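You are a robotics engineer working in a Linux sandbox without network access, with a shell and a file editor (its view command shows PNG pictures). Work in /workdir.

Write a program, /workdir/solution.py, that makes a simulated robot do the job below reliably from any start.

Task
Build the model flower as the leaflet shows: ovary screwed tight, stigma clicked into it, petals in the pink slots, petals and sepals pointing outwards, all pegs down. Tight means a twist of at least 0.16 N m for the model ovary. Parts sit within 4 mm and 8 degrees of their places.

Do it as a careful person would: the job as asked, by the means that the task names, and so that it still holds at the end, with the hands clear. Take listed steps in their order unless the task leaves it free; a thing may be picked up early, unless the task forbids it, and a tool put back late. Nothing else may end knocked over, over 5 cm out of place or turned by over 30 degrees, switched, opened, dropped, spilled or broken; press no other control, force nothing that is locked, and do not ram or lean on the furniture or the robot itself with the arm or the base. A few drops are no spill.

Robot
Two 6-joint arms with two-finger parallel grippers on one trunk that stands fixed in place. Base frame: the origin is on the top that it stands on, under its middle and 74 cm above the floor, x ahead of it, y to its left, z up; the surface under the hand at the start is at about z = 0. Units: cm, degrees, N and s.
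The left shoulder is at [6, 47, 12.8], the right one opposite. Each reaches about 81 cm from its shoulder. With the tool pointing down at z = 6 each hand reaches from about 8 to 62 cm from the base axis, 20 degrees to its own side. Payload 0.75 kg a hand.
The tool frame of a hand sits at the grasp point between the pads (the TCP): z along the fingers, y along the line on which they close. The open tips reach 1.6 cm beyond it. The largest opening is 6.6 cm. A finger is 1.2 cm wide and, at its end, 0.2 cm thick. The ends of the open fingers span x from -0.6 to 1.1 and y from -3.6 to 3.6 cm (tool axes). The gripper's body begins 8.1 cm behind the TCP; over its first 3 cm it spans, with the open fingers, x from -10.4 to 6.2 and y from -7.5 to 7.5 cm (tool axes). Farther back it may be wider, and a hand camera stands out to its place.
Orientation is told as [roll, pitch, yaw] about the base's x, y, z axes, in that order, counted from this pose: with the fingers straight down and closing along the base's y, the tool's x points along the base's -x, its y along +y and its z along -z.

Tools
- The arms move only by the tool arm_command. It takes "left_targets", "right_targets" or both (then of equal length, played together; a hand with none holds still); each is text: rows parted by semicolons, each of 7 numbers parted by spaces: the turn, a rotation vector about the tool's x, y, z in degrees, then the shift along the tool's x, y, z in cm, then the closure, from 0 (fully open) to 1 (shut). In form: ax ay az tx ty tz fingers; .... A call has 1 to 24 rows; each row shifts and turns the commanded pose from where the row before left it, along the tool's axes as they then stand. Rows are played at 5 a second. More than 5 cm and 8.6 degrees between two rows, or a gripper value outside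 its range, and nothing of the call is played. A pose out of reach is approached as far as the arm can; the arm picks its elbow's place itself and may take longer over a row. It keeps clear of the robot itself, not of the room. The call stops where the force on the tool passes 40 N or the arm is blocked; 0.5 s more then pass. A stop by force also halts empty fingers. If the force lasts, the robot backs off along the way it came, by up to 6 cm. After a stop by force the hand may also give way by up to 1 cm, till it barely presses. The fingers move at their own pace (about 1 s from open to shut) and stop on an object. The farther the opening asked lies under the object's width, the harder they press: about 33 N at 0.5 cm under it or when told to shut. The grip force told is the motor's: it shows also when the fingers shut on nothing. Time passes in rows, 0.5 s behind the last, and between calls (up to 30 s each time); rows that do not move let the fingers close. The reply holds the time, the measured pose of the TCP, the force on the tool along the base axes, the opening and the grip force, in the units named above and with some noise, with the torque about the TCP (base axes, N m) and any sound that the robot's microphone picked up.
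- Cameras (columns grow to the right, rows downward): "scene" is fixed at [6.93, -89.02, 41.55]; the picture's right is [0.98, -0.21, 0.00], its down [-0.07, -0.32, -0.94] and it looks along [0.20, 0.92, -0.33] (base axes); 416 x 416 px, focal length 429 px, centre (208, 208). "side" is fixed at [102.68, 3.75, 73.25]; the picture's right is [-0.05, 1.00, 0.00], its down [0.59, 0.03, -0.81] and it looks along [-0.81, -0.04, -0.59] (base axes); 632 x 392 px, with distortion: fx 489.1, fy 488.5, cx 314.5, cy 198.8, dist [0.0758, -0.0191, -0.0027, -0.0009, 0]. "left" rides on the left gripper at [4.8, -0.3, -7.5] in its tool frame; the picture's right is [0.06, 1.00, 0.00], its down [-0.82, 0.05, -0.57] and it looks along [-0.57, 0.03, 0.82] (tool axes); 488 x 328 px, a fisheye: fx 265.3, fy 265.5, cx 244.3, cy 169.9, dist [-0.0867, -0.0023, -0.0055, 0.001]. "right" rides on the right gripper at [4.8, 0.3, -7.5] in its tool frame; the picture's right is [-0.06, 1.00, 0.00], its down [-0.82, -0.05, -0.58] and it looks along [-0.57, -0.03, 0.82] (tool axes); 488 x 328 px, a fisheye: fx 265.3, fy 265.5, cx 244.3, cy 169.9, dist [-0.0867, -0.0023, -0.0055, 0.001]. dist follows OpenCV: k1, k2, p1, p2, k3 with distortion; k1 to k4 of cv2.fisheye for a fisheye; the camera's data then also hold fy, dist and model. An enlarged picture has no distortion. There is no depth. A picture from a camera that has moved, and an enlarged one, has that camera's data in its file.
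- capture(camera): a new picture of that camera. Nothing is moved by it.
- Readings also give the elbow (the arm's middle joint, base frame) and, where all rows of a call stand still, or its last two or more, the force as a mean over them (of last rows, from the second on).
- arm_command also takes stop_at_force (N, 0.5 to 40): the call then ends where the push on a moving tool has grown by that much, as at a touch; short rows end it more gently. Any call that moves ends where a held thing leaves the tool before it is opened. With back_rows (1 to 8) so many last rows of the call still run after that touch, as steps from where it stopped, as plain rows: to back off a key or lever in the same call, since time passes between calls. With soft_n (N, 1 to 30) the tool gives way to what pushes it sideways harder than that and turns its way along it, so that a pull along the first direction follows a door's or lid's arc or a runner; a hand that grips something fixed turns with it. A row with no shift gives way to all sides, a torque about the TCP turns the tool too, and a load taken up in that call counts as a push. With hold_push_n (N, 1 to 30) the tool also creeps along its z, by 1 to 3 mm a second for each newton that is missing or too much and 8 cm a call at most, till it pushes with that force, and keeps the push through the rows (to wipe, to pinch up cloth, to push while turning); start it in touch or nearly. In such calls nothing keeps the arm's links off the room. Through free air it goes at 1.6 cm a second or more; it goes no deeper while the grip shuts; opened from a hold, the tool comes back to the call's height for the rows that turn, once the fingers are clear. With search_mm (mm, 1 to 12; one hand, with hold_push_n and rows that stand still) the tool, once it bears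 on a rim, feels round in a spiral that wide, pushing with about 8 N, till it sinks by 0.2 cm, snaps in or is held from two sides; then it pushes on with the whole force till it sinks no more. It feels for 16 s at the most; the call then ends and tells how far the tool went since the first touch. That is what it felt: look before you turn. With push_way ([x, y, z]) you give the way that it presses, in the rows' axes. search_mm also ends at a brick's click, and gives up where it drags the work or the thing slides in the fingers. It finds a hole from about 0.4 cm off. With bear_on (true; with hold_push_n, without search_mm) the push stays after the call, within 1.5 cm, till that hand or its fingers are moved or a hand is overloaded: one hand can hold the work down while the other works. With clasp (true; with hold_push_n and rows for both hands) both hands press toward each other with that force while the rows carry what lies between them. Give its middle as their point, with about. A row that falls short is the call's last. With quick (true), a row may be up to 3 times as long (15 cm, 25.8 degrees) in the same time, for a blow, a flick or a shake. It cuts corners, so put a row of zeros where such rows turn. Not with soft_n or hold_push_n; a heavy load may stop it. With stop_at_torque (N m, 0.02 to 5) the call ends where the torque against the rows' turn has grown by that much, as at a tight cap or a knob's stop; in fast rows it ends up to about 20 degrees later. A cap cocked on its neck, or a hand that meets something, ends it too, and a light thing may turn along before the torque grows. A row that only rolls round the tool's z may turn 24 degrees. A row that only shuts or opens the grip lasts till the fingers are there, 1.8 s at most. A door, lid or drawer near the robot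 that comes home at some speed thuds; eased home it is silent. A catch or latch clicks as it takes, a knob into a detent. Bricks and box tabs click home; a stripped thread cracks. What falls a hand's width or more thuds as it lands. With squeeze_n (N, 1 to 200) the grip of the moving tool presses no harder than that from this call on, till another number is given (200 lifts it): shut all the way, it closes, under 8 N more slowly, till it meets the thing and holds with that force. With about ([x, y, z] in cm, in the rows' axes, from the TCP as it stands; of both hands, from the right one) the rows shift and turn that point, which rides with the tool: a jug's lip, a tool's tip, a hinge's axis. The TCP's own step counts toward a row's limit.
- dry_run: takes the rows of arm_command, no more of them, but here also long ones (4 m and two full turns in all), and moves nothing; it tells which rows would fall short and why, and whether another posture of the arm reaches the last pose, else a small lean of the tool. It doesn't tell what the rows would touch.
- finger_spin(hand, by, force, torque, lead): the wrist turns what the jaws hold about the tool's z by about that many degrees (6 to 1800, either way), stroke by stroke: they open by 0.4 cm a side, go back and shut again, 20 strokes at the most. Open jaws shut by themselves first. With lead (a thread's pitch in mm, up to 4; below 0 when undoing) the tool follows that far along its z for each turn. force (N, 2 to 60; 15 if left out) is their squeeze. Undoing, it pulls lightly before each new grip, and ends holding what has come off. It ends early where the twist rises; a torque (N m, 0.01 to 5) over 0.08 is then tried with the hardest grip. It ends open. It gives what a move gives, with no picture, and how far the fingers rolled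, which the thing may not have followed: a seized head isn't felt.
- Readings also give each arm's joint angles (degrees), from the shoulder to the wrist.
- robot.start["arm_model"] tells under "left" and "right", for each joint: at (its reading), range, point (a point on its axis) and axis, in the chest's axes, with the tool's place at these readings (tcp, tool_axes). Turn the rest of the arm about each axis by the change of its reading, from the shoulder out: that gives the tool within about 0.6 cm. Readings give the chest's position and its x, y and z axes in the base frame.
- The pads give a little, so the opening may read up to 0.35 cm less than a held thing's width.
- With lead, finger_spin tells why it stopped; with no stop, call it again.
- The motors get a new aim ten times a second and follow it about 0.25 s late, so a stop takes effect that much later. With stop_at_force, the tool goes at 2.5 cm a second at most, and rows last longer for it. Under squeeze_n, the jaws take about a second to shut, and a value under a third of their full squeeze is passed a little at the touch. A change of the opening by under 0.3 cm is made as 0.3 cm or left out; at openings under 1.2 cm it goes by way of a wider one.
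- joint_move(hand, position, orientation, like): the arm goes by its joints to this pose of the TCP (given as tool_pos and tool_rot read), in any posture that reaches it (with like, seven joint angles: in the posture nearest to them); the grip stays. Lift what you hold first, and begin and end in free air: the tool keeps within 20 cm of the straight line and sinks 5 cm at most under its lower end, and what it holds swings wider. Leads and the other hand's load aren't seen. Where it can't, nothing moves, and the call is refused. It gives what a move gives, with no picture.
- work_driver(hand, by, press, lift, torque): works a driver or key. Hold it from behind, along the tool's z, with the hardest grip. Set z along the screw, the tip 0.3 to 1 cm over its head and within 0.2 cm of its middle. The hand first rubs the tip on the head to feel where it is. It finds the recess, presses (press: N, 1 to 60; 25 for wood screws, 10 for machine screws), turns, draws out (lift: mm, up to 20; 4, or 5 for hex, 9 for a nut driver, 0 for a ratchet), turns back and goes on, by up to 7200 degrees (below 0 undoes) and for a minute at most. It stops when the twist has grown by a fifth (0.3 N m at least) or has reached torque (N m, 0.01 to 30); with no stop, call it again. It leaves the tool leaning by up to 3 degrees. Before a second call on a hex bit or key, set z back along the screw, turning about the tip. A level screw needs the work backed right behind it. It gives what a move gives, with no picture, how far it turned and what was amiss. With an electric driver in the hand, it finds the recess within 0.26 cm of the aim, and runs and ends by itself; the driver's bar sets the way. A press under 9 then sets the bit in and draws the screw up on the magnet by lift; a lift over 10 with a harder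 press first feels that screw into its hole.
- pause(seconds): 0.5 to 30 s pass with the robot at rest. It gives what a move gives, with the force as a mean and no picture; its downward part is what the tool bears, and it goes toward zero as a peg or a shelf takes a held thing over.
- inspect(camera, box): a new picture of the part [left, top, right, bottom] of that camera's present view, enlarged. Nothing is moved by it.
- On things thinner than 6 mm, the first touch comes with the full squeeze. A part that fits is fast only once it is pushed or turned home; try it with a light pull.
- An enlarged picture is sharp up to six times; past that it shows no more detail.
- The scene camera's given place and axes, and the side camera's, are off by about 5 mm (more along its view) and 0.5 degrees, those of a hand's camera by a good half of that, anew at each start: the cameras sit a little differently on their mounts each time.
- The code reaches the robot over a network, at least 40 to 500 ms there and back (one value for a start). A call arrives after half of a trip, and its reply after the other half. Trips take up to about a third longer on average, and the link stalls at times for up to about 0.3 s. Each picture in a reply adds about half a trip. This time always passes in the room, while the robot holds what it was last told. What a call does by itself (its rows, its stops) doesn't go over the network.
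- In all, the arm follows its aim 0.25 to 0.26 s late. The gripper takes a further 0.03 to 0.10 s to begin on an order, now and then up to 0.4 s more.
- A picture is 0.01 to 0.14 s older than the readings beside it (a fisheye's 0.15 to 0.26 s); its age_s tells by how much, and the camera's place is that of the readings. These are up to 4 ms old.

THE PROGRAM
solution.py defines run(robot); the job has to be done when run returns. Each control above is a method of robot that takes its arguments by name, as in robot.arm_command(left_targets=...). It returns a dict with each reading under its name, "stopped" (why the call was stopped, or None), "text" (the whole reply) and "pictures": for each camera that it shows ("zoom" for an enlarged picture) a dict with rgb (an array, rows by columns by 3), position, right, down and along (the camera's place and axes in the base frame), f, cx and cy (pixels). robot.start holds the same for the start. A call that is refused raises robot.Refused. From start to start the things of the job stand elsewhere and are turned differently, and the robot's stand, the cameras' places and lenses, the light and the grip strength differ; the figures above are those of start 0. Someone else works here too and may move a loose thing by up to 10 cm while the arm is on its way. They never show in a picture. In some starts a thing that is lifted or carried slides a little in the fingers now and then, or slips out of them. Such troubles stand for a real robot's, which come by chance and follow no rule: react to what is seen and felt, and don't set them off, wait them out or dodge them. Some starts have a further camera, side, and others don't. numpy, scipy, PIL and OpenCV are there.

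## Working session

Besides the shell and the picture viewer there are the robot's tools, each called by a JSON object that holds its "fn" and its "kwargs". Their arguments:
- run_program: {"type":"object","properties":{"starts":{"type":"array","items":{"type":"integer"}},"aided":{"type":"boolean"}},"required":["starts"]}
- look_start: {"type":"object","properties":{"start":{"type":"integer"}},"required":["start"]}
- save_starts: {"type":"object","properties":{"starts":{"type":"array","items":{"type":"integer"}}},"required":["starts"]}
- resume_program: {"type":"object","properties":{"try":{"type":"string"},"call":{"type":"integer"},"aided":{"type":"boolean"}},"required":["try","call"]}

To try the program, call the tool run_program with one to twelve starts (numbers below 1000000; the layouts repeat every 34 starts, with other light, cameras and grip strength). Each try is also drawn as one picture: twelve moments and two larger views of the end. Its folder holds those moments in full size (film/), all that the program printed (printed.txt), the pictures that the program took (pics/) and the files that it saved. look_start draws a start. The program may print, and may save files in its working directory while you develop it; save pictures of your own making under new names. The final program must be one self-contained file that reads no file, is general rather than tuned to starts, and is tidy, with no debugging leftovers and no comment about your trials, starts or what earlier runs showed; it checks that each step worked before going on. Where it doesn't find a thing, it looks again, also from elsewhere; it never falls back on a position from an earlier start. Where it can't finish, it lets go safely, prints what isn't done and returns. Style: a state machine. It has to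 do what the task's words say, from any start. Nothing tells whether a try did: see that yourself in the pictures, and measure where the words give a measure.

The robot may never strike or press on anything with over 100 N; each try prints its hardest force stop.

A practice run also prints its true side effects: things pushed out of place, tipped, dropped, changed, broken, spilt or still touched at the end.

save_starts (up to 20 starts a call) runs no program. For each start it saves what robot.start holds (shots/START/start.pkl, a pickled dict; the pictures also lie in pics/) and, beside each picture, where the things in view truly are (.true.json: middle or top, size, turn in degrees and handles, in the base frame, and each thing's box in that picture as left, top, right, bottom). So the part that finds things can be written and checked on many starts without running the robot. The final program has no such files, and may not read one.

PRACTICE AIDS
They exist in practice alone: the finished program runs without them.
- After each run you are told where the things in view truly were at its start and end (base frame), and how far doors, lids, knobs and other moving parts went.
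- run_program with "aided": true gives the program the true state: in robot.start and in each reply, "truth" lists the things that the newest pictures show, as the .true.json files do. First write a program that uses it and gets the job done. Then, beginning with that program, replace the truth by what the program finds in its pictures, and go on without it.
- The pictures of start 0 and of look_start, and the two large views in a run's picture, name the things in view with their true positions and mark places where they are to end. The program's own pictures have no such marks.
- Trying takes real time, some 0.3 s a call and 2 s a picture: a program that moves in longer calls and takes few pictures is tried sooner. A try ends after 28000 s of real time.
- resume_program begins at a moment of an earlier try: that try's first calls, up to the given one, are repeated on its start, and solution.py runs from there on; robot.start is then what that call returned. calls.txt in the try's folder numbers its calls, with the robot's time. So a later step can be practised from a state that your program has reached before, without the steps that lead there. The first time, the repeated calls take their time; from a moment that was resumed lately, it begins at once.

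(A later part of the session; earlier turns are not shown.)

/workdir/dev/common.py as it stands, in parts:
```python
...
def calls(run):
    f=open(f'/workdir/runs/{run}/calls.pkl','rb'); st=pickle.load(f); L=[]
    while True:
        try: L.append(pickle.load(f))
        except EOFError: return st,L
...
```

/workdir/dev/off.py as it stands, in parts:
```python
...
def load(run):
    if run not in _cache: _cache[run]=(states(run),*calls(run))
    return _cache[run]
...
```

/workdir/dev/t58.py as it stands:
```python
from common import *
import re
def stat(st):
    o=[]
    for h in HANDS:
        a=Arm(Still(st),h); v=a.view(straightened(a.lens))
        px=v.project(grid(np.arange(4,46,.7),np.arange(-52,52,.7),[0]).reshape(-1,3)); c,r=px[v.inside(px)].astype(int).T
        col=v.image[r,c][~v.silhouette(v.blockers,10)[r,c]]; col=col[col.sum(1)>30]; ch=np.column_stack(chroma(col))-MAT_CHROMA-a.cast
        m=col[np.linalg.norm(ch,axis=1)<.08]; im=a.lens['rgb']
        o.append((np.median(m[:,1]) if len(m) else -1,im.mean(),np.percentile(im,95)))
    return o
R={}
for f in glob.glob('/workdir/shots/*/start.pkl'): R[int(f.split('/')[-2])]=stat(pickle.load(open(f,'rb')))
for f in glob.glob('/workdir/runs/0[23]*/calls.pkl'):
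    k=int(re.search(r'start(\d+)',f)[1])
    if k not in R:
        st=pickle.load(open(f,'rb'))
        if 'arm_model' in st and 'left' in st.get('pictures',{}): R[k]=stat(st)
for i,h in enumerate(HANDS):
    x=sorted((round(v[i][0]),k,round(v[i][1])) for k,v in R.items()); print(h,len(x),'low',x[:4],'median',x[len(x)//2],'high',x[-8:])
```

```bash
cd /workdir; cat src/h_job.py
```

```text
# ---------------------------------------------------------------- the job

# Views of the flower: how far the hand leans out, swings aside and is spun.
DISC_VIEWS = [(0, 0, 0), (10, 22, -70), (35, -10, -135), (20, -22, -30), (5, -20, 70), (30, 20, 135)]
# Views of one side of the table: the tool's x, y and z, and its heading.
TABLE_VIEWS = [(14, 22, 26, 0), (14, 22, 26, 40), (34, 40, 26, 80), (29, 46, 22, 120), (39, 10, 26, 180)]
# Where a foot is aimed after it has missed its seat so many times, along the hand's x and y.
NUDGES = [(0, 0), (0.1, 0), (-0.12, 0), (0, 0.12), (0, -0.12), (0.22, 0)]
HOVER = 0.6  # how high a foot hangs over its seat while it is aimed
TIGHT = 0.16  # N m


def viewpoint(arm, target, lean, swing, spin, distance=25):
    """Joint angles from which the hand's camera looks at a point, or None."""
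    sight = apply(arm.mount, distance * unit([0, -0.3, 1]))
    for more in range(0, 40, 8):
        R = (rot_z(azimuth(target - arm.chain.shoulder)) @ rot([swing * arm.side, 0, 0]) @ rot_y(-lean - more)
             @ rot_z(spin * arm.side) @ FINGERS_DOWN)
        q = arm.solve(pose(R, target - R @ sight))
        if q is not None:
            return q
    return None


class Job:
    """A state machine: each state is a method that returns the next one, or None at the end."""

    def __init__(self, robot):
        self.robot = robot
        self.arms = [Arm(robot, hand) for hand in HANDS]
        self.scene = Scene(self.arms)
        self.arm, self.parked = self.arms[1], set()
        self.plan = self.held = None
        self.calibrated = self.tight = self.clicked = self.inspected = False
        self.drags = [0.09]
        self.visits, self.abandoned = collections.Counter(), set()

    def run(self):
        state = self.calibrate
        while state is not None:
            state = self.step(state)

    def step(self, state):
        self.visits[state.__name__] += 1
        try:
            return state()
        except (Stopped, self.robot.Refused) as trouble:
            print("interrupted:", trouble)
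            return self.recover if self.visits["recover"] < 30 else self.finish

    # Getting about

    def travel(self, goal, arm=None):
        arm = arm or self.arm
        if goal is None:
            raise Stopped("out of reach")
        arm.regain_aim()
        load = apply(self.held, self.plan.part.kind.coarse) if self.is_loaded(arm) else np.zeros((0, 3))
        self.parked.discard(arm)
        arm.follow(Room(self.scene).route(arm, goal, load), 7.0 if self.is_loaded(arm) else 9.0)

    def park(self, arm):
        if arm not in self.parked:
            self.travel(arm.chain.inverse(pose(FINGERS_DOWN, [24, arm.side * 44, 27])), arm)
            self.parked.add(arm)

    def arms_in_turn(self):
        return sorted(self.arms, key=lambda arm: arm is not self.arm)

    def use(self, arm):
        """Makes this the working arm; the other one gets out of its way."""
        self.park(self.arms[1 - self.arms.index(arm)])
        self.arm = arm

    def is_loaded(self, arm):
        return self.held is not None and arm is self.plan.pick.arm

    def holding(self):
        width = self.plan.pick.grasp.width
        return max(0.15, width - 0.6) < self.arm.opening < width + 0.35

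    def let_go(self, width, back=5.0):
        """Opens the fingers round something of this width and draws the hand back."""
        arm = self.arm
        arm.grip(max(arm.opening, width) + 2 * RELEASE)
        self.held = None
        away = within_reach(arm, arm.tool @ shift(-back * EZ))
        arm.follow([arm.backed(1.5), arm.backed(back) if away is None else away], 3.0)

    # Looking

    def held_shape(self):
        """The held part's shape; a soft part is as much thinner as the fingers' opening tells."""
        shape, share = self.plan.part.kind.shape, (self.arm.opening + 0.08) / self.plan.pick.grasp.width
        return shape.squashed(self.held[1, :3], share) if 0.5 < share < 0.93 else shape

    def with_load(self, view):
        view.blockers = fingers_at(self.arm.tool, self.arm.opening)
        if self.is_loaded(self.arm):
            view.blockers.append((self.held_shape(), self.arm.tool @ self.held))
        return view

    def search_stand(self, view):
        """Fit of the disc wherever a view shows it, or None."""
        scene = self.scene
        yaws = range(0, 72, 6) if scene.stand is None else azimuth(scene.stand[:3, 0]) + np.arange(-36, 36, 6)
        looks = Looks([MARKS, DISC], ["green", "yellow", "pink"], [EZ], yaws, 0.5, True, scene.flower())
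        space = grid(np.arange(10, 54, 1.0), np.arange(-22, 23, 1.0), [DISC_LEVEL])
        finds = Search(looks, [view], []).finds(space, looks.usual, 4)
        return next((fit for fit in finds if fit.trust(*MARKS.tints) > 0.6), None)

    def find_stand(self):
        """Looks for the stand from several places above the table, with an empty hand."""
        self.use(next(arm for arm in self.arms_in_turn() if not self.is_loaded(arm)))
        for x, y, spin in ((30, 0, 0), (30, -10, 60), (30, 10, -60), (38, 0, -120), (22, 0, 0)):
            q = viewpoint(self.arm, np.array([x, y, self.scene.top()]), 5, 0, spin, 28)
            if q is not None:
                self.travel(q)
                fit = self.search_stand(self.arm.look())
                if fit:
                    self.scene.stand = fit.pose
                    return True
        return False

    def sight_stand(self, view, reach):
        """Corrects the stand's pose by a view; tells whether that shows it."""
        scene = self.scene
        doubt = reach, reach, 0.2, 0.5, 0.5, 3 * reach
        fit = Fit([MARKS, DISC], scene.stand, [view], reach, doubt, riders=scene.flower())
        if fit.trust(*MARKS.tints) < 0.45:
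            fit = self.search_stand(view)
        if fit:
            scene.stand = fit.pose
        return fit is not None

    def view_flower(self, pad=2.5):
        points = apply(self.scene.stand, DISC.vertices)
        if self.is_loaded(self.arm):
            points = np.vstack([points, apply(self.arm.tool @ self.held, self.plan.part.kind.coarse)])
        return self.with_load(self.arm.zoom(points, pad))

    def watch_flower(self):
        """A view of the flower: from here, or else from where the stand is found."""
        for _ in range(3):
            view = self.view_flower()
            if self.sight_stand(view, 0.7):
                return view
            self.find_stand()
        raise Stopped("the stand is not to be seen")

    def sight_part(self, part):
        """The pose of a loose part from a close view, or None if it is not about where it was."""
        kind, others = part.kind, self.scene.things(part)
        view = self.arm.zoom(apply(part.pose, kind.coarse), 1.5)
        fit = Fit([kind.shape], part.pose, [view], 0.7, (0.4, 0.4, 0.4, 6, 6, 6), others)
        if fit.quality < 0.8:
            other = self.scene.search(kind, [view], part).fit_at(apply(part.pose, kind.looks.anchor), kind.looks.usual)
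            other = Fit([kind.shape], other.pose, [view], 0.7, others=others)
            fit = other if other.merit > fit.merit + 0.1 else fit
        return fit.pose if fit.quality > 0.65 else None

    def sight_held(self, view, reach):
        """Corrects the pose of the held part, which may have slid; tells whether the view shows it down to its foot."""
        tool, shape, held = self.arm.tool, self.held_shape(), self.held
        flower = [(fitted, self.scene.stand @ T) for fitted, T in self.scene.flower()]
        view.blockers = fingers_at(tool, self.arm.opening)

        def fit_from(guess, reach):
            fit = Fit([shape], tool @ guess, [view], reach, np.array([0.5, 0.15, 0.5, 3, 10, 3]) * reach, flower,
                      pivot=inv(guess) @ shift(PAD), lenience=0.25)
            return fit, fit.trust(shape.tints[0])

        best, trust = fit_from(held, reach)
        for x, z, angle in itertools.product((0, 0.6, -0.6), (0, 0.6), (0, 14, -14, 32, -32)):
            if trust > 0.75 or best.quality > 0.9:
                break
            fit, other = fit_from(shift(PAD) @ twist([x, 0, z, 0, angle, 0]) @ shift(-PAD) @ held, 0.5)
            if other > max(trust, 0.6) + 0.12:
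                best, trust = fit, other
        if trust > 0.6:
            self.held = inv(tool) @ best.pose
        self.with_load(view)
        return trust > 0.6

    def sight_fitted(self, part, views):
        """Whether the views show a fitted part in its seat; None if they hardly show that place."""
        place = self.scene.stand @ part.pose
        fit = Fit([part.kind.shape], place, views, 0.5, (0.3, 0.3, 0.5, 6, 6, 6), self.scene.things(part), play=0.03)
        return None if fit.seen < 0.15 else bool(fit.quality > 0.55 and part.kind.sits(fit.pose, place))

    def take_stock(self, views, side):
        """Brings the scene up to date with the views of one side of the table."""
        scene = self.scene
        if scene.leaflet is None:
            scene.leaflet = find_leaflet(views)
        space = grid(np.arange(10, 52, 1.0), side * np.arange(12, 52, 1.0), [BOARD_LEVEL])
        others = [(shape, T) for shape, T in scene.things() if shape is not BOARD]
        for fit in itertools.islice(Search(BOARD_LOOKS, views, others).finds(space, BOARD_LOOKS.usual), 1):
            scene.boards = [board for board in scene.boards if side * board[1, 3] < 0]
            scene.boards.append(pose(rot_z(azimuth(fit.pose[:3, 0])), [*fit.pose[:2, 3], BOARD_LEVEL]))
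        for part in [part for part in scene.loose if side * part.centre[1] > 0]:
            fit = Fit([part.kind.shape], part.pose, views, 0.5, others=scene.things(part), play=0.25)
            if fit.seen > 0.25 and fit.quality < 0.45:
                scene.loose.remove(part)
        for kind in KINDS.values():
            levels = [0.8, 1.8, 2.8, 3.8] + ([kind.looks.anchor[2] + BOARD_LEVEL] if kind.is_round else [])
            self.search_for(kind, views, grid(np.arange(-8, 56, 0.6), side * np.arange(-9, 64, 0.6), levels))

    def search_for(self, kind, views, space):
        scene = self.scene
        if scene.missing(kind):
            finds = scene.search(kind, views).finds(space, kind.looks.usual)
            for fit in itertools.islice(finds, scene.missing(kind)):
                scene.adopt(kind, fit.pose)

    # States: getting to know the scene

    def calibrate(self):
        """Finds the stand and learns from views of it where the hands and their cameras truly are."""
        scene, sightings, misfit = self.scene, [], 0
        scene.stand = None
        for arm in self.arms:
            arm.offsets, arm.mount = np.zeros(6), MOUNTS[arm.hand]
        for arm in self.arms[::-1]:
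            self.use(arm)
            if scene.stand is None and not self.find_stand():
                break
            for way in DISC_VIEWS:
                q = viewpoint(arm, scene.stand[:3, 3], *way)
                if q is not None:
                    self.travel(q)
                    view = self.view_flower()
                    fit = self.search_stand(view)
                    if fit:
                        fit = Fit([MARKS, DISC], fit.pose, [view], 0.1, (3, 3, 3, 30, 30, 30))
                        sightings.append((arm, arm.read, inv(view.place) @ fit.pose))
                        scene.stand, misfit = calibrate(self.arms, sightings)
            if sum(sighting[0] is arm for sighting in sightings) < 4 or misfit > 2.5:
                break
        else:
            self.calibrated = True
            return self.survey
        return self.calibrate if self.visits["calibrate"] < 5 else self.finish

    def survey(self):
        """Looks over the table for the boards, the leaflet and the parts whose places aren't known."""
        scene, rounds = self.scene, self.visits["survey"] - 1
        wanted = [kind for kind in KINDS.values() if kind not in self.abandoned]
        for arm in self.arms_in_turn():
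            if any(scene.missing(kind) for kind in wanted):
                self.use(arm)
                views = []
                for x, y, z, yaw in TABLE_VIEWS:
                    yaw += (0, 25, -20, 45, 12, -35)[rounds % 6]
                    q = within_reach(arm, pose(rot_z(-arm.side * yaw) @ rot_y(15) @ FINGERS_DOWN, [x, arm.side * y, z]))
                    if q is not None:
                        self.travel(q)
                        if arm.opening < 6:
                            arm.grip(6.6)
                        views.append(arm.look())
                self.take_stock(views, arm.side)
        return self.inspect if rounds and any(scene.missing(kind) for kind in wanted) else self.choose

    def inspect(self):
        """Looks at the flower from several sides. Parts that don't sit right count as loose again."""
        scene, views = self.scene, []
        self.use(min(self.arms, key=lambda arm: np.linalg.norm(scene.stand[:3, 3] - arm.chain.shoulder)))
        for way in DISC_VIEWS[:3] + DISC_VIEWS[4:]:
            q = viewpoint(self.arm, scene.stand[:3, 3] + 2 * EZ, *way, 28)
            if q is not None:
                self.travel(q)
                if self.arm.opening < 6:
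                    self.arm.grip(6.6)
                views.append((self.watch_flower(), scene.stand))
        for view, stand in views:
            view.place = scene.stand @ inv(stand) @ view.place
        views = [view for view, _ in views]
        scene.fitted = [part for part in scene.fitted if self.sight_fitted(part, views) is not False]
        around = np.arange(-14, 14.1, 0.6)
        for kind in KINDS.values():
            self.search_for(kind, views, scene.stand[:3, 3] + grid(around, around, np.arange(0.6, 9, 1.1)))
        self.inspected = True
        return self.choose

    def choose(self):
        """Plans the next move of the first step of the leaflet that isn't done."""
        scene = self.scene
        for kind in KINDS.values():
            if kind in self.abandoned:
                continue
            if scene.free_seats(kind):
                self.plan = Planner(scene, kind).choose() if any(part.kind is kind for part in scene.loose) else None
                if self.plan is not None and self.plan.part.moves < 8:
                    return self.fetch
                self.visits[kind] += 1
                if self.visits[kind] < 5:
                    scene.loose = [part for part in scene.loose if part.kind is not kind]
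                    return self.survey
                self.abandoned |= {kind, KINDS["stigma"]} if kind.name == "ovary" else {kind}
            elif kind.name == "ovary" and not self.tight and self.visits["screw"] < 40:
                return self.screw
            elif kind.name == "stigma" and not self.clicked and self.visits["press"] < 4:
                return self.press
        return self.finish if self.inspected or self.visits["inspect"] > 12 else self.inspect

    # States: moving a part

    def fetch(self):
        """Looks at the chosen part from close by, and takes it."""
< truncated lines 312-317 >
...elf.travel(arm.solve(pick.tool @ STANDOFF))
        seen = self.sight_part(part)
        if seen is None:
            scene.loose.remove(part)
            self.visits["vanished"] += 1
            return self.survey if self.visits["vanished"] < 12 else self.choose
        part.pose = scene.settled(kind, seen)
        moves = moves_at(kind, part.pose, [Move(0, arm, grasp)], True)
        moves = [move for move in moves if (np.array(gap(move.tool, pick.tool)) < (1.5, 14)).all()]
        move = plan_reach(Room(scene, part), sorted(moves, key=lambda move: gap(move.tool, pick.tool)[1])[:1])
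        if move.cost > pick.cost + 5:
            return self.choose
        tool = pick.tool = shift(seen[:3, 3] - part.pose[:3, 3]) @ move.tool
        part.failures.append(pick)  # until the part is in hand
        arm.set_opening(grasp.width + 2 * SLACK)
        arm.line(tool @ shift([0, 0, -2.0]))
        arm.trim(tool @ shift([0, 0, -2.0]), PAD, (0.25, 0.5, 2.5), 2)
        arm.line(tool, 1.5)
        arm.trim(tool, PAD, (0.16, 0.16, 2.0), 3)
        error = untwist(shift(-PAD) @ inv(arm.tool) @ tool @ shift(PAD)) * [1, 0, 1, 0, 1, 0]
        arm.grip(0, squeeze_n=kind.squeeze)
        if not self.holding():
            self.let_go(grasp.width)
            return self.choose
        part.failures.pop()
        self.held = shift(PAD) @ twist(error) @ shift(-PAD) @ inv(grasp.tool)
        self.inspected = False
        scene.loose.remove(part)
        arm.line(shift(3 * EZ) @ arm.tool, 1.5)
        return self.carry

    def carry(self):
        """Makes sure of the held part and decides where it goes."""
        arm, plan, kind = self.arm, self.plan, self.plan.part.kind
        if not self.holding():
            return self.lost
        self.sight_held(arm.zoom(apply(arm.tool @ self.held, kind.coarse), 1.0), 0.5)
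        return self.lay_down if plan.seat is None else self.insert

    def lost(self):
        """The part has left the hand, or hangs in it by the wrong end and is set free where it came from."""
        print("lost a", self.plan.part.kind.name)
        self.arm.grip(0)
        if self.arm.opening > 0.15:
            self.travel(within_reach(self.arm, shift(2.5 * EZ) @ self.plan.pick.tool))
            self.let_go(self.plan.pick.grasp.width)
        self.held = None
        return self.survey

    def resting_tool(self):
        """The tool's pose for laying the held part down: at the planned spot, at another, or where it came from."""
        scene, pick, part = self.scene, self.plan.pick, self.plan.part
        hold = Move(0, self.arm, Grasp(inv(self.held), pick.grasp.width))

        def spots():
            yield self.plan.spot
            planner = Planner(scene, part.kind)
            yield planner.relay(part, [hold], planner.prospects()).spot
            yield pick.tool @ inv(pick.grasp.tool)

        self.plan.approaches += 1
        for spot in spots() if self.plan.approaches < 3 else []:
            move = Move() if spot is None else plan_reach(Room(scene), moves_at(part.kind, spot, [hold]))
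            if move.cost < NEVER:
                return move.tool
        return shift(0.8 * EZ) @ pick.tool

    def lay_down(self):
        """Lays the held part on the table."""
        scene, arm, part = self.scene, self.arm, self.plan.part
        kind, tool = part.kind, self.resting_tool()
        self.travel(within_reach(arm, shift(3 * EZ) @ tool))
        if not self.holding():
            return self.lost
        arm.line(shift(0.3 * EZ) @ tool, 1.5)
        arm.trim(shift(-0.1 * EZ) @ tool, apply(self.held, kind.shape.centre), (0.6, 0.15, 3.0), 2)
        part.pose = scene.settled(kind, arm.tool @ self.held)
        self.let_go(self.plan.pick.grasp.width)
        scene.loose.append(part)
        return self.choose

    def seat_move(self):
        """The move that fits the held part: into the planned seat if that is about as good as any, else the best."""
        room, kind = Room(self.scene), self.plan.part.kind
        grasp = Grasp(inv(self.held), self.plan.pick.grasp.width)
        options = [(plan_seat(room, kind, seat, self.arm, grasp), seat) for seat in self.scene.free_seats(kind)]
        move, self.plan.seat = min(options, key=lambda option: option[0].cost - 8 * (option[1] is self.plan.seat))
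        return move

    def above(self, q):
        """Joint angles that lift the held part from where it is at q to above the flower."""
        lowest = apply(self.arm.chain.forward(q) @ self.held, self.plan.part.kind.coarse)[:, 2].min()
        return self.arm.lifted(q, self.scene.top() + 1.8 - lowest)

    def has_shifted(self, stand, held):
        """Whether the stand or the held part is too far from this pose for the planned move."""
        return ((np.array(gap(stand, self.scene.stand)) > (1.2, 8)).any()
                or (self.plan.part.kind.apart(held, self.held) > (0.6, 7)).any())

    def insert(self):
        """Takes the held part over the flower, and checks where that stands and how the part is held."""
        scene, plan, arm = self.scene, self.plan, self.plan.pick.arm
        self.use(arm)
        move, stand, held = self.seat_move(), scene.stand, self.held
        plan.approaches += 1
        if move.cost >= NEVER or plan.misses >= len(NUDGES) or plan.approaches > 12:
            return self.give_back
        hover, held_seen, stand_seen = self.above(arm.solve(move.tool)), False, False
        for swing in (0, 7, -7):
            self.travel(hover + swing * WAIST)
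            if not self.holding():
                return self.lost
            view = self.view_flower()
            held_seen |= self.sight_held(view, 0.25)
            stand_seen |= self.sight_stand(view, 0.7)
            if held_seen and stand_seen:
                break
        if not (held_seen and (stand_seen or self.find_stand())):
            return self.give_back
        if self.has_shifted(stand, held):
            return self.insert
        if not stand_seen:
            self.use(arm)
            self.travel(hover)
        plan.place = scene.stand @ inv(stand) @ move.tool @ held
        return self.align

    def give_back(self):
        """The part can't be fitted as it is held, so it is laid down to be taken anew."""
        self.use(self.plan.pick.arm)
        self.plan.part.failures.append(self.plan.pick)
        self.plan.seat, self.plan.spot, self.plan.approaches = None, None, 0
        return self.lay_down

    def entry(self):
        """Joint angles with the held part's foot just above its seat.

        From there the shoulder alone takes the part straight down, without jerks from other joints.
        Near full stretch the part leans a little within the play of its seat, so that the elbow stays bent.
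        """
        arm, kind = self.arm, self.plan.part.kind
        place = self.scene.stand @ self.plan.seat
        if kind.is_round:
            place = frame(place[:3, 2], self.plan.place[:3, 0], place[:3, 3])
        tool, (ahead, aside) = place @ inv(self.held), NUDGES[self.plan.misses]
        nudge = ahead * np.cross(EZ, tool[:3, 1]) + aside * tool[:3, 1]
        foot = apply(place, kind.foot)
        axis = np.cross(unit((foot - arm.chain.shoulder) * [1, 1, 0]), EZ)
        for lean in np.arange(0, 3.1, 0.25):
            middle = arm.chain.inverse(pose(rot(lean * axis), foot + nudge + 0.7 * kind.depth * EZ) @ shift(-foot) @ tool)
            if arm.bend(middle) > 35:
                break
        if arm.bend(middle) < 22:
            raise Stopped("out of reach")
        return arm.lifted(middle, 0.3 * kind.depth + HOVER)

    def align(self):
        """Brings the part's foot right over its seat by what the hand's camera sees."""
        scene, arm, kind = self.scene, self.arm, self.plan.part.kind
        stand, held, entry = scene.stand, self.held, self.entry()
        arm.follow([self.above(entry), arm.lifted(entry, 0.4)], 3.0)
        for _ in range(4):
            if not self.holding():
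                return self.lost
            points = np.vstack([apply(scene.stand, MARKS.vertices), apply(arm.tool @ self.held, kind.coarse)])
            view = arm.zoom(points, 1.2)
            self.sight_held(view, 0.25)
            self.sight_stand(view, 0.3)
            if self.has_shifted(stand, held):
                return self.withdraw
            goal, foot = arm.chain.forward(self.entry()), apply(self.held, kind.foot)
            away = np.linalg.norm(arm.miss(arm.joints, goal, foot)[:2])
            if arm.trim(goal, foot, (0.08, 0.3, 1.8)) and away < 0.5:
                break
        return self.seat

    def withdraw(self):
        """Lifts the held part clear of the flower, for a new approach."""
        self.arm.follow([self.above(self.arm.joints)], 2.0, False)
        return self.insert

    def seat(self):
        """Lowers the part and bears on it lightly. It is in its seat if it stops at the seat's depth."""
        scene, arm, part, kind = self.scene, self.arm, self.plan.part, self.plan.part.kind

        def height():
            return apply(inv(scene.stand) @ arm.tool @ self.held, kind.foot)[2] - apply(self.plan.seat, kind.foot)[2]

        arm.heard = ""
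        arm.lower(height() + 0.45)
        if height() < kind.depth - 0.3:
            arm.push(3)
            arm.relax()
        print(kind.name, "seated", round(height(), 2))
        if not -0.45 < height() < 0.7:
            self.plan.misses += 1
            return self.withdraw
        part.pose = self.plan.seat
        scene.fitted.append(part)
        self.tight &= kind.name != "ovary"
        self.clicked &= kind.name != "stigma"
        self.let_go(self.plan.pick.grasp.width)
        return self.verify

    def verify(self):
        """Looks whether the part that was just let go sits right; in doubt, the whole flower is looked over."""
        return self.choose if self.sight_fitted(self.plan.part, [self.watch_flower()]) else self.inspect

    # States: making the ovary and the stigma fast

    def regrip(self, part, height, opening, squeeze, share=0.0):
        """Takes a new grip, from above, on a part in the middle of the flower.

        The grip is taken at a share of the way round the part. Gives the rest of that way, or None without a grip;
        it runs a little lower, so that the hand follows a thread and doesn't lift the stand.
        """
        self.arm.grip(max(opening, self.arm.opening))
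        if self.sight_fitted(part, [self.watch_flower()]) is False:
            return None
        arm, path = plan_stroke(self.arms_in_turn(), self.scene.stand[:3, 3] + height * EZ)
        path = path[int(share * len(path)):]
        tool = arm.chain.forward(path[0])
        self.use(arm)
        arm.set_opening(opening)
        if gap(arm.tool, tool)[0] > 1.5:
            self.travel(within_reach(arm, shift(5 * EZ) @ tool))
            arm.line(tool, 2.0)
        else:
            self.travel(path[0])
        arm.trim(tool, PAD[2] * EZ, (0.1, 0.25, 1.5), 4)
        arm.grip(0, squeeze_n=squeeze)
        return [arm.lifted(q, -0.35) for q in path[1:]] if arm.opening > 0.5 else None

    def screw(self):
        """Turns the ovary by one stroke, in a grip so light that it slips before the stand would turn."""
        path = self.regrip(self.scene.fitted_one("ovary"), 1.55, 5.8, 12)
        if path is None or self.visits["screw"] >= 40:
            self.let_go(3.6)
            return self.inspect
        try:
            self.arm.follow(path, 9.0 if len(path) > 100 else 5.0, False, 0, stop_at_torque=0.1)
        except Stopped:
            return self.tighten
        if self.arm.torque > np.median(self.drags) + 0.12:
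            return self.tighten
        self.drags.append(self.arm.torque)
        return self.screw

    def tighten(self):
        """Turns the ovary in small steps and a firm grip until the twist, friction aside, is well over the one asked."""
        twists = []
        for q in (self.regrip(self.scene.fitted_one("ovary"), 1.55, 5.8, 22) or [])[:12]:
            self.arm.follow([q], 3.0, False, 0)
            twists.append(self.arm.torque - np.median(self.drags))
            print("twist", round(twists[-1], 2), np.round(self.drags, 2))
            if twists[-1] > 2 * TIGHT or sum(twist > 1.25 * TIGHT for twist in twists) == 4:
                self.tight = True
                self.let_go(3.6)
                return self.choose
        return self.screw

    def press(self):
        """Pushes the stigma down, with the fingertips over its collar, until it clicks or bears a light pull."""
        stigma = self.scene.fitted_one("stigma")
        self.clicked = "snap" in self.arm.heard or "click" in self.arm.heard
        if self.clicked:
            return self.choose
        if self.regrip(stigma, 6.2, 3.2, 200, 0.5) is None:
            self.let_go(1.8)
            return self.inspect
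        arm = self.arm
        for _ in range(16):
            arm.push(2)
            self.clicked = "snap" in arm.heard or "click" in arm.heard
            print("push", arm.reply[arm.hand + "_wrist_force"], (arm.tool[:3, 3] - self.scene.stand[:3, 3]).round(2), arm.opening)
            if self.clicked or arm.reply[arm.hand + "_wrist_force"][2] > 36:
                break
        arm.relax()
        if not self.clicked:
            level = arm.tool[2, 3]
            arm.lower(-0.7)
            self.clicked = arm.tool[2, 3] < level + 0.3
            arm.lower(0.7)
        self.let_go(2.0, 6.5)
        return self.choose

    # States: trouble and the end

    def recover(self):
        """Gets the hand free after an interrupted move."""
        arm = min(self.arms_in_turn(), key=lambda arm: arm.sure)
        if not self.is_loaded(arm):
            arm.grip(arm.opening + 1.2)
        if arm.read[2] > 20:
            start = arm.joints if self.is_loaded(arm) else arm.backed(1.5)
            arm.follow([start, arm.lifted(start, 4)], 2.0, free=False)
        arm.regain_aim()
        if not self.calibrated:
            return self.calibrate
        if self.held is None:
            return self.choose
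        self.use(self.plan.pick.arm)
        self.plan.misses += 1
        return self.carry

    def finish(self):
        """Lets go of whatever is still held, moves the hands clear and tells what isn't done."""
        chores = [self.lay_down] if self.held is not None else []
        for chore in chores + [lambda arm=arm: self.park(arm) for arm in self.arms_in_turn()]:
            try:
                chore()
            except (Stopped, self.robot.Refused) as trouble:
                print("interrupted:", trouble)
        undone = [f"{len(self.scene.free_seats(kind))} {kind.name} not fitted"
                  for kind in KINDS.values() if self.scene.free_seats(kind)]
        undone += ["ovary not tight"] * (not self.tight) + ["stigma not clicked in"] * (not self.clicked)
        print("not done: " + ", ".join(undone) if undone else "the flower is built")
        return None


def run(robot):
    Job(robot).run()
```

```bash
cd /workdir; cat src/f_scene.py; cd dev; python3 t58.py; cat t57.py; cat off.py
```

```text
# ---------------------------------------------------------------- kinds of parts and ways to hold them

PAD = np.array([0.35, 0, 1.2])
SLACK, RELEASE = 0.55, 0.35  # room between each finger and a part on the way to it, and on letting go
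GRAZE = 0.25  # the tips may come this much nearer to what lies under them than to other things


class Grasp:
    """The tool's pose in a part's axes, and the width of the part between the fingers."""

    def __init__(self, tool, width, cost=0.0):
        self.tool, self.width, self.cost = tool, width, cost
        self.wide = min(6.6, width + 3.2)

    def fits(self, cloud):
        """Whether the fingers can shut without meeting another piece of the part."""
        x, y, z = apply(inv(self.tool), cloud).T
        x0, x1, inner, outer = (np.interp(z, FINGER[:, 0], column) for column in FINGER.T[1:])
        beside = np.abs(y) - self.width / 2
        return not ((z < TIP[2] + 0.1) & (x > x0 - 0.1) & (x < x1 + 0.1)
                    & (beside > inner + 0.08) & (beside < outer + SLACK + 0.1)).any()


class Kind:
    """One kind of part.

    holds: rows of azimuths, leans toward the camera's side, point of contact, width and cost of its grasps.
    rests: directions of the part that point up when it lies still, the handiest first.
    depth: how far it sinks into its seat. squeeze: the hardest grip that it gets, in N.
    Round parts are the same at any turn about their axis.
    """

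    def __init__(self, name, shape, tints, grain, seats, depth, holds, rests, squeeze=200, is_round=False):
        self.name, self.shape, self.seats, self.depth, self.is_round = name, shape, seats, depth, is_round
        self.rests, self.squeeze = unit(rests), squeeze
        self.looks = Looks([shape], tints, [EZ, *rests], range(0, 360, 15), grain)
        if is_round:
            self.looks.usual = np.array([*{tuple(R[:, 2].round(3)): R for R in self.looks.usual}.values()])
        self.cloud, self.coarse = shape.cloud(0.25), shape.cloud(0.9)
        self.foot = shape.vertices[:, 2].min() * EZ
        self.spins = [turn([0, 0, angle]) for angle in (range(0, 360, 15) if is_round else [0])]
        grasps = [Grasp(pose(rot_z(around) @ rot_y(-lean) @ FINGERS_DOWN, contact) @ shift(-PAD), width,
                        cost + min(1, (lean / 70) ** 2))
                  for arounds, leans, contact, width, cost in holds for around in arounds for lean in leans]
        self.grasps = [grasp for grasp in grasps if grasp.fits(self.cloud)]

    def tidy(self, T):
        """Turns a round part about its axis so that its x axis points up, or ahead if it stands."""
        return frame(T[:3, 2], EZ if abs(T[2, 2]) < 0.9 else EX, T[:3, 3]) if self.is_round else T

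    def apart(self, A, B):
        """Distance and angle between two poses of a part."""
        distance = np.linalg.norm(apply(A, self.shape.centre) - apply(B, self.shape.centre))
        return np.array([distance, angle_between(A[:3, 2], B[:3, 2]) if self.is_round else gap(A, B)[1]])

    def sits(self, T, seat):
        """Whether a part at this pose is in that seat. The ovary stands higher until it is screwed down."""
        distance, angle = self.apart(T, seat)
        return distance < (0.7 if self.name == "ovary" else 0.42) and angle < 7.5


LEANS = range(-50, 61, 10)
ASIDE = (-105, -90, -75, 75, 90, 105)
UNDER = range(120, 241, 20)
KINDS = {kind.name: kind for kind in [
    Kind("ovary", OVARY, ["lime"], 0.35, [np.eye(4)], 1.3,
         [([0], [*LEANS, *ASIDE, -135, -120, 120, 135, 180], (0, 0, 1.3), 3.6, 0)],
         [EZ, EX, -EZ], is_round=True),
    Kind("sepal", SEPAL, ["leaf"], 0.35, SEPAL_SEATS, 1.35,
         [([0, 180], LEANS, (-0.1, 0, 1.05), 1.4, 0), ([90, 270], LEANS, (0, 0, 1.35), 1.6, 0.5),
          ([0, 180], [*ASIDE, *UNDER], (-0.1, 0, 0.6), 1.4, 0), ([90, 270], [*ASIDE, *UNDER], (0, 0, -0.85), 1.0, 0),
          ([90, 270], ASIDE, (0, 0, 1.6), 1.6, 1)],
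         [(-0.336, 0, 0.942), (0.247, 0.969, 0), (0.247, -0.969, 0), EX, (-0.207, 0, -0.978),
          (0.169, 0.932, 0.32), (0.169, -0.932, 0.32)]),
    Kind("petal", PETAL, ["pink"], 0.55, PETAL_SEATS, 1.35,
         [([0, 180], LEANS, (-0.2, 0, 1.05), 1.4, 0), ([90, 270], LEANS, (0, 0, 1.85), 1.6, 2.5),
          ([0, 180], [*ASIDE, *UNDER], (-0.2, 0, 0.6), 1.4, 0), ([90, 270], [*ASIDE, *UNDER], (0, 0, -0.85), 1.0, 0)],
         [(-0.509, 0, 0.861), (0.426, 0.905, 0), (0.426, -0.905, 0), (0.231, 0, -0.973),
          (-0.488, 0.318, 0.813), (-0.488, -0.318, 0.813), (-0.3, 0, 0.95)], squeeze=16),
    Kind("stigma", STIGMA, ["orange", "lime"], 0.3, [shift([0, 0, 4.3])], 1.15,
         [([0], [*LEANS, *ASIDE], (0, 0, 4.35), 1.82, 0), ([0], ASIDE, (0, 0, 2.0), 0.86, 3)],
         [(0.999, 0, -0.04)], is_round=True),
    Kind("stamen", STAMEN, ["yellow", "cream"], 0.3, STAMEN_SEATS, 1.35,
         [([0], [*LEANS, *ASIDE], (0, 0, 6.65), 1.3, 0), *(([0], ASIDE, (0, 0, z), 0.6, 3) for z in (1.9, 4.0))],
         [(0.999, 0, -0.03)], is_round=True)]}
BOARD_LOOKS = Looks([BOARD], ["wood"], [EZ], range(-24, 25, 3), 0.8, level=True)


class Part:
    """A part and its pose: in the room while it is loose, in the disc's axes once it is fitted."""

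    def __init__(self, kind, T):
        self.kind, self.pose, self.failures, self.moves = kind, T, [], 0

    def bad_luck(self, hold):
        """Cost of trying a hold that is like those that have failed on this part."""
        return sum(0.3 + 3 * (failed.arm is hold.arm) * math.exp(-(gap(failed.grasp.tool, hold.grasp.tool)[1] / 15) ** 2)
                   for failed in self.failures)

    @property
    def centre(self):
        return apply(self.pose, self.kind.shape.centre)


# ---------------------------------------------------------------- the scene and the room for the hand

class HandCloud:
    """Points on the hand; pads is the room that each of them wants round it."""

    def __init__(self, near, far, body):
        parts = []
        for side in (1, -1):
            finger = Shape([([[(x1, side * yi, z), (x0, side * yi, z), (x0, side * yo, z), (x1, side * yo, z)]
                              for z, x0, x1, yi, yo in FINGER], "dark")])
            fine, coarse = finger.cloud(near), finger.cloud(far)
            parts.append((np.vstack([fine[fine[:, 2] > -1], coarse[coarse[:, 2] <= -1]]), side, 0))
        for x0, x1, y, z0, z1 in HAND_BOXES:
            parts.append((Shape([(box_rings(x0, x1, -y, y, z0, z1), "dark")]).cloud(body), 0, 0.25 * body))
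        self.points = np.vstack([points for points, _, _ in parts])
        self.sides = np.concatenate([np.full(len(points), side) for points, side, _ in parts])
        self.pads = np.concatenate([pad + 0.035 * (TIP[2] - points[:, 2]) for points, _, pad in parts])

    def at(self, opening):
        return self.points + np.outer(self.sides * opening / 2, EY)


FINE_HAND, COARSE_HAND = HandCloud(0.35, 0.8, 2.4), HandCloud(1.0, 2.0, 3.6)


class Scene:
    """What is known of the things on the table."""

    def __init__(self, arms):
        self.arms, self.stand, self.leaflet = arms, None, None
        self.boards, self.loose, self.fitted = [], [], []

    def free_seats(self, kind):
        taken = [part.pose[:3, 3] for part in self.fitted if part.kind is kind]
        return [seat for seat in kind.seats if all(np.linalg.norm(seat[:3, 3] - p) > 1 for p in taken)]

    def missing(self, kind):
        return len(kind.seats) - sum(part.kind is kind for part in self.loose + self.fitted)

    def fitted_one(self, name):
        return next((part for part in self.fitted if part.kind.name == name), None)

    def adopt(self, kind, T):
        """Notes a part that was found at this pose, as fitted if that is one of the free seats."""
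        seat = next((seat for seat in self.free_seats(kind) if kind.sits(T, self.stand @ seat)), None)
        if seat is None:
            self.loose.append(Part(kind, self.settled(kind, T)))
        else:
            self.fitted.append(Part(kind, seat))

    def flower(self, without=None):
        """The fitted parts as posed shapes in the disc's axes."""
        return [(part.kind.shape, part.pose) for part in self.fitted if part is not without]

    def things(self, without=None):
        """The posed shapes that may hide something."""
        return [*((shape, self.stand) for shape in (DISC, MARKS, FOOT)), *((BOARD, T) for T in self.boards),
                *((shape, self.stand @ T) for shape, T in self.flower(without)),
                *((part.kind.shape, part.pose) for part in self.loose if part is not without)]

    def top(self):
        """The height of the flower as it is now."""
        return DISC_LEVEL + max([1.3, *(apply(T, shape.vertices)[:, 2].max() for shape, T in self.flower())])

    def solids(self, points):
        """Distance from the table, the boards, the leaflet, the stand and the robot's bases; below 0 inside."""
        found = points[:, 2]
        boxes = [(T, (11.5, 13, BOARD_LEVEL)) for T in (T @ shift(-BOARD_LEVEL * EZ) for T in self.boards)]
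        if self.leaflet is not None:
            boxes.append((self.leaflet @ LEAFLET_TILT @ shift([0.5, 0, 15]), (0.7, 21.3, 15.5)))
        for T, half in boxes:
            beyond = np.abs(apply(inv(T), points)) - half
            found = np.minimum(found, np.linalg.norm(np.maximum(beyond, 0), axis=1) + np.minimum(beyond.max(1), 0))
        drums = [(np.zeros(2), 5.6, -9, 9.0), (np.zeros(2), 2.6, -9, 99)]
        for arm in self.arms:
            drums += [(arm.chain.shoulder[:2], 10.7, -9, 9.0), (arm.chain.shoulder[:2], 6.5, -9, 32)]
        if self.stand is not None:
            drums += [(self.stand[:2, 3], 7.1, DISC_LEVEL - 2, DISC_LEVEL), (self.stand[:2, 3], 7.5, -9, 2.2),
                      (self.stand[:2, 3], 1.2, -9, DISC_LEVEL)]
        for (x, y), radius, low, high in drums:
            aside = np.hypot(points[:, 0] - x, points[:, 1] - y) - radius
            above = np.abs(points[:, 2] - (low + high) / 2) - (high - low) / 2
            distance = np.hypot(np.maximum(aside, 0), np.maximum(above, 0)) + np.minimum(np.maximum(aside, above), 0)
            found = np.minimum(found, distance)
        return found

    def search(self, kind, views, without=None):
        """A search for parts that distrusts poses in which they would reach into something solid."""
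        def oddness(T):
            return 0 if T[2, 2] > 0.97 else 0.3 * max(0, -self.solids(apply(T, kind.coarse)).min() - 0.5)

        return Search(kind.looks, views, self.things(without), oddness)

    def settled(self, kind, T):
        """A measured pose, moved up or down onto what the part rests on."""
        for board in self.boards:
            x, y, z = apply(inv(board), T[:3, 3])
            if abs(x) < 10.8 and abs(y) < 12.3 and abs(z) < 0.7 and T[2, 2] > 0.97:
                return kind.tidy(shift(-z * EZ) @ T)
        rises = np.arange(0, 0.71, 0.05)
        sunk = [max(0, -self.solids(apply(T, kind.cloud) + rise * EZ).min()) + 0.6 * rise for rise in rises]
        return kind.tidy(shift(rises[np.argmin(sunk)] * EZ) @ T)


class Room:
    """The free room in a scene, leaving one part out."""

    def __init__(self, scene, without=None):
        self.scene = scene
        clouds = [apply(part.pose, part.kind.cloud) for part in scene.loose if part is not without]
        clouds += [apply(scene.stand @ part.pose, part.kind.cloud) for part in scene.fitted if part is not without]
        self.tree = cKDTree(np.vstack([[(0, 0, -9)], *clouds]), balanced_tree=False)

    def parts(self, points, limit=2.5):
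        return np.minimum(self.tree.query(points, distance_upper_bound=limit)[0], limit)

    def around(self, points, limit=2.5):
        return np.minimum(self.parts(points, limit), self.scene.solids(points))

    def for_hand(self, *stages):
        """The least room round the hand at some stages, each a pose of the tool and an opening."""
        points = np.vstack([apply(tool, FINE_HAND.at(opening)) for tool, opening in stages])
        room = np.minimum(self.parts(points), self.scene.solids(points + GRAZE * EZ))
        return (room.reshape(len(stages), -1) - FINE_HAND.pads).min()

    def along(self, arm, path, load):
        """How much more room there is along a path of joint angles than is wanted; less is wanted at its ends."""
        steps = np.vstack([np.linspace(a, b, int(np.abs(b - a)[:3].max() / 2 + np.abs(b - a).max() / 12) + 2)
                           for a, b in zip(path, path[1:])])
        body = np.vstack([COARSE_HAND.at(arm.opening), load])
        points = np.array([apply(arm.chain.forward(q), body) for q in steps])
        from_ends = np.minimum(*(np.linalg.norm(points - points[k], axis=2) for k in (0, -1)))
        room = self.around(points.reshape(-1, 3), 3.5).reshape(from_ends.shape)
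        other = next(other for other in self.scene.arms if other is not arm)
        _, wrist, tool = other.chain.links(other.joints)
        for point, radius in ((wrist, 5), (apply(tool, [-2, 0, -10]), 9), (tool[:3, 3], 4)):
            room = np.minimum(room, np.linalg.norm(points - point, axis=2) - radius)
        wanted = np.minimum(3.0, 0.8 * np.minimum(room[0], room[-1]) + 0.2 * from_ends)
        return (room - wanted).min()

    def route(self, arm, goal, load=np.zeros((0, 3))):
        """Joint angles that lead to the goal, over the things in the way."""
        options = []
        for level in (0, 12, 17, 22, 26, 30, 35):
            ends = [raised(arm, q, load, level) for q in (arm.joints, goal)]
            path = [q for q in ends if q is not None] + [goal]
            options.append((self.along(arm, [arm.joints, *path], load), path))
            if options[-1][0] >= 0:
                break
        return max(options, key=lambda option: option[0])[1]


def raised(arm, q, load, level):
    """Joint angles that lift the hand and its load to this level, or None if they are above it."""
    T = arm.chain.forward(q)
    rise = level - apply(T, np.vstack([COARSE_HAND.points, load]))[:, 2].min()
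    return within_reach(arm, shift(rise * EZ) @ T) if rise > 1 else None


def within_reach(arm, T):
    """Joint angles for this pose, with the hand leaning out as far as it takes to get there."""
    outward = unit((T[:3, 3] - arm.chain.shoulder) * [1, 1, 0])
    for lean in (0, 6, 12, 20, 30, 45):
        q = arm.solve(pose(rot(lean * np.cross(outward, EZ)) @ T[:3, :3], T[:3, 3]))
        if q is not None:
            return q
    return None
left 84 low [(57, 1019, 51), (76, 24, 64), (76, 79, 67), (79, 121, 70)] median (95, 28, 81) high [(113, 7, 85), (114, 92, 97), (114, 120, 79), (117, 43, 89), (117, 65, 88), (120, 29, 99), (134, 17, 103), (226, 128, 176)]
right 84 low [(72, 79, 62), (73, 124, 60), (78, 19, 66), (80, 23, 70)] median (97, 36, 78) high [(115, 17, 98), (118, 6, 98), (118, 7, 100), (119, 21, 94), (120, 30, 96), (120, 96, 96), (120, 1014, 104), (121, 2, 97)]
import sys
from off import *
import common
run=sys.argv[1]; S,st,L=load(run); j=Job(Tape(st,L,0)); ims=[]
f=Job.search_stand
def g(s,view):
    fit=f(s,view); print('pic',j.robot.pic,s.arm.hand,view.cast.round(2),fit and (round(fit.quality,2),round(fit.trust(*MARKS.tints),2),untwist(fit.pose).round(1)))
    ims.append(cv2.resize(overlay(view,[(x,fit.pose if fit else s.scene.stand) for x in (MARKS,DISC)],text=str(j.robot.pic)),(330,330))); return fit
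Job.search_stand=g
c=common.calibrate
def c2(a,s): r=c(a,s); print('   misfit',round(r[1],2)); return r
common.calibrate=c2
j.visits['calibrate']=1; print(j.calibrate().__name__)
ims+=[ims[0]*0]*(-len(ims)%4); cv2.imwrite('/tmp/m.jpg',np.vstack([np.hstack(ims[i:i+4]) for i in range(0,len(ims),4)]))
"""offline job: off.job(run, state-call) and views of given pictures with the arm at that reading"""
import sys; sys.path.insert(0,'/workdir/dev')
from st import *
import st as _st
_src=open('/workdir/dev/hook.py').read(); exec(_src[_src.index('def _dump'):_src.index('def STOP')])
_cache={}
def load(run):
    if run not in _cache: _cache[run]=(states(run),*calls(run))
    return _cache[run]
def job_at(run,n,name=None):
    S,st,L=load(run); name,d=[s for s in S if s[1]['n']<=n and (name is None or s[0]==name)][-1]
    return _load(Still(st),d)
def view_at(job,run,pic):
    S,st,L=load(run); k=0; last=None
    for i,(n,kw,o) in enumerate(L):
        if n in('capture','inspect'):
            k+=1
            if k==pic:
                for a in job.arms: a.note(last)
                a=job.arms[HANDS.index(kw['camera'])]; job.arm=a; p=list(o['pictures'].values())[0]
                return a.view(p if n=='inspect' else straightened(p))
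        elif isinstance(o,dict) and 'left_tool_pos' in o: last=o
def call_of(run,pic):
    S,st,L=load(run); return [i+1 for i,c in enumerate(L) if c[0] in('capture','inspect')][pic-1]
load_job=_load
class Tape:
    class Refused(Exception): pass
    def __init__(s,st,L,n): s.start=st; s.L=L; s.n=n; s.pic=sum(c[0] in('capture','inspect') for c in L[:n])
    def __getattr__(s,name):
        def call(**kw):
            c=s.L[s.n]
            if c[0]!=name: raise EOFError
            s.n+=1; s.pic+=name in('capture','inspect'); return c[2]
        return call
def taped(run,n,name=None):
    S,st,L=load(run); name,d=[s for s in S if s[1]['n']<=n and (name is None or s[0]==name)][-1]
    j=_load(Tape(st,L,d['n']),d)
    for a in j.arms: a.reply=next(c[2] for c in L[:d['n']][::-1] if isinstance(c[2],dict) and 'left_tool_pos' in c[2] and c[0] not in('capture','inspect'))
    return j
def gname(g): return f"{azimuth(g.tool[:3,1])-90:.0f}/{-math.degrees(math.atan2(np.cross(g.tool[:3,1],EZ)@g.tool[:3,2],-g.tool[2,2])):.0f}"
```

```bash
cd /workdir; ls shots/1019 shots/1019/pics; ls runs/030_start128 | head -20; ls runs/030_start128/pics | head; python3 - <<'E'
import pickle,cv2,numpy as np
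ims=[]
for f in ['shots/1019/start.pkl','runs/030_start128/calls.pkl']:
    st=pickle.load(open(f,'rb'))
    ims.append(np.hstack([st['pictures'][h]['rgb'][...,::-1] for h in ('left','right')]))
cv2.imwrite('/tmp/m.png',np.vstack(ims))
E
```

```text
shots/1019:
pics
start.pkl

shots/1019/pics:
000_left.json
000_left.png
000_left.true.json
000_right.json
000_right.png
000_right.true.json
000_scene.json
000_scene.png
000_scene.true.json
000_side.json
000_side.png
000_side.true.json
calls.pkl
calls.txt
film
film.png
log.txt
pics
printed.txt
solution.py
states.pkl
000_left.json
000_left.png
000_right.json
000_right.png
000_scene.json
000_scene.png
000_side.json
000_side.png
006_right.json
006_right.png
```

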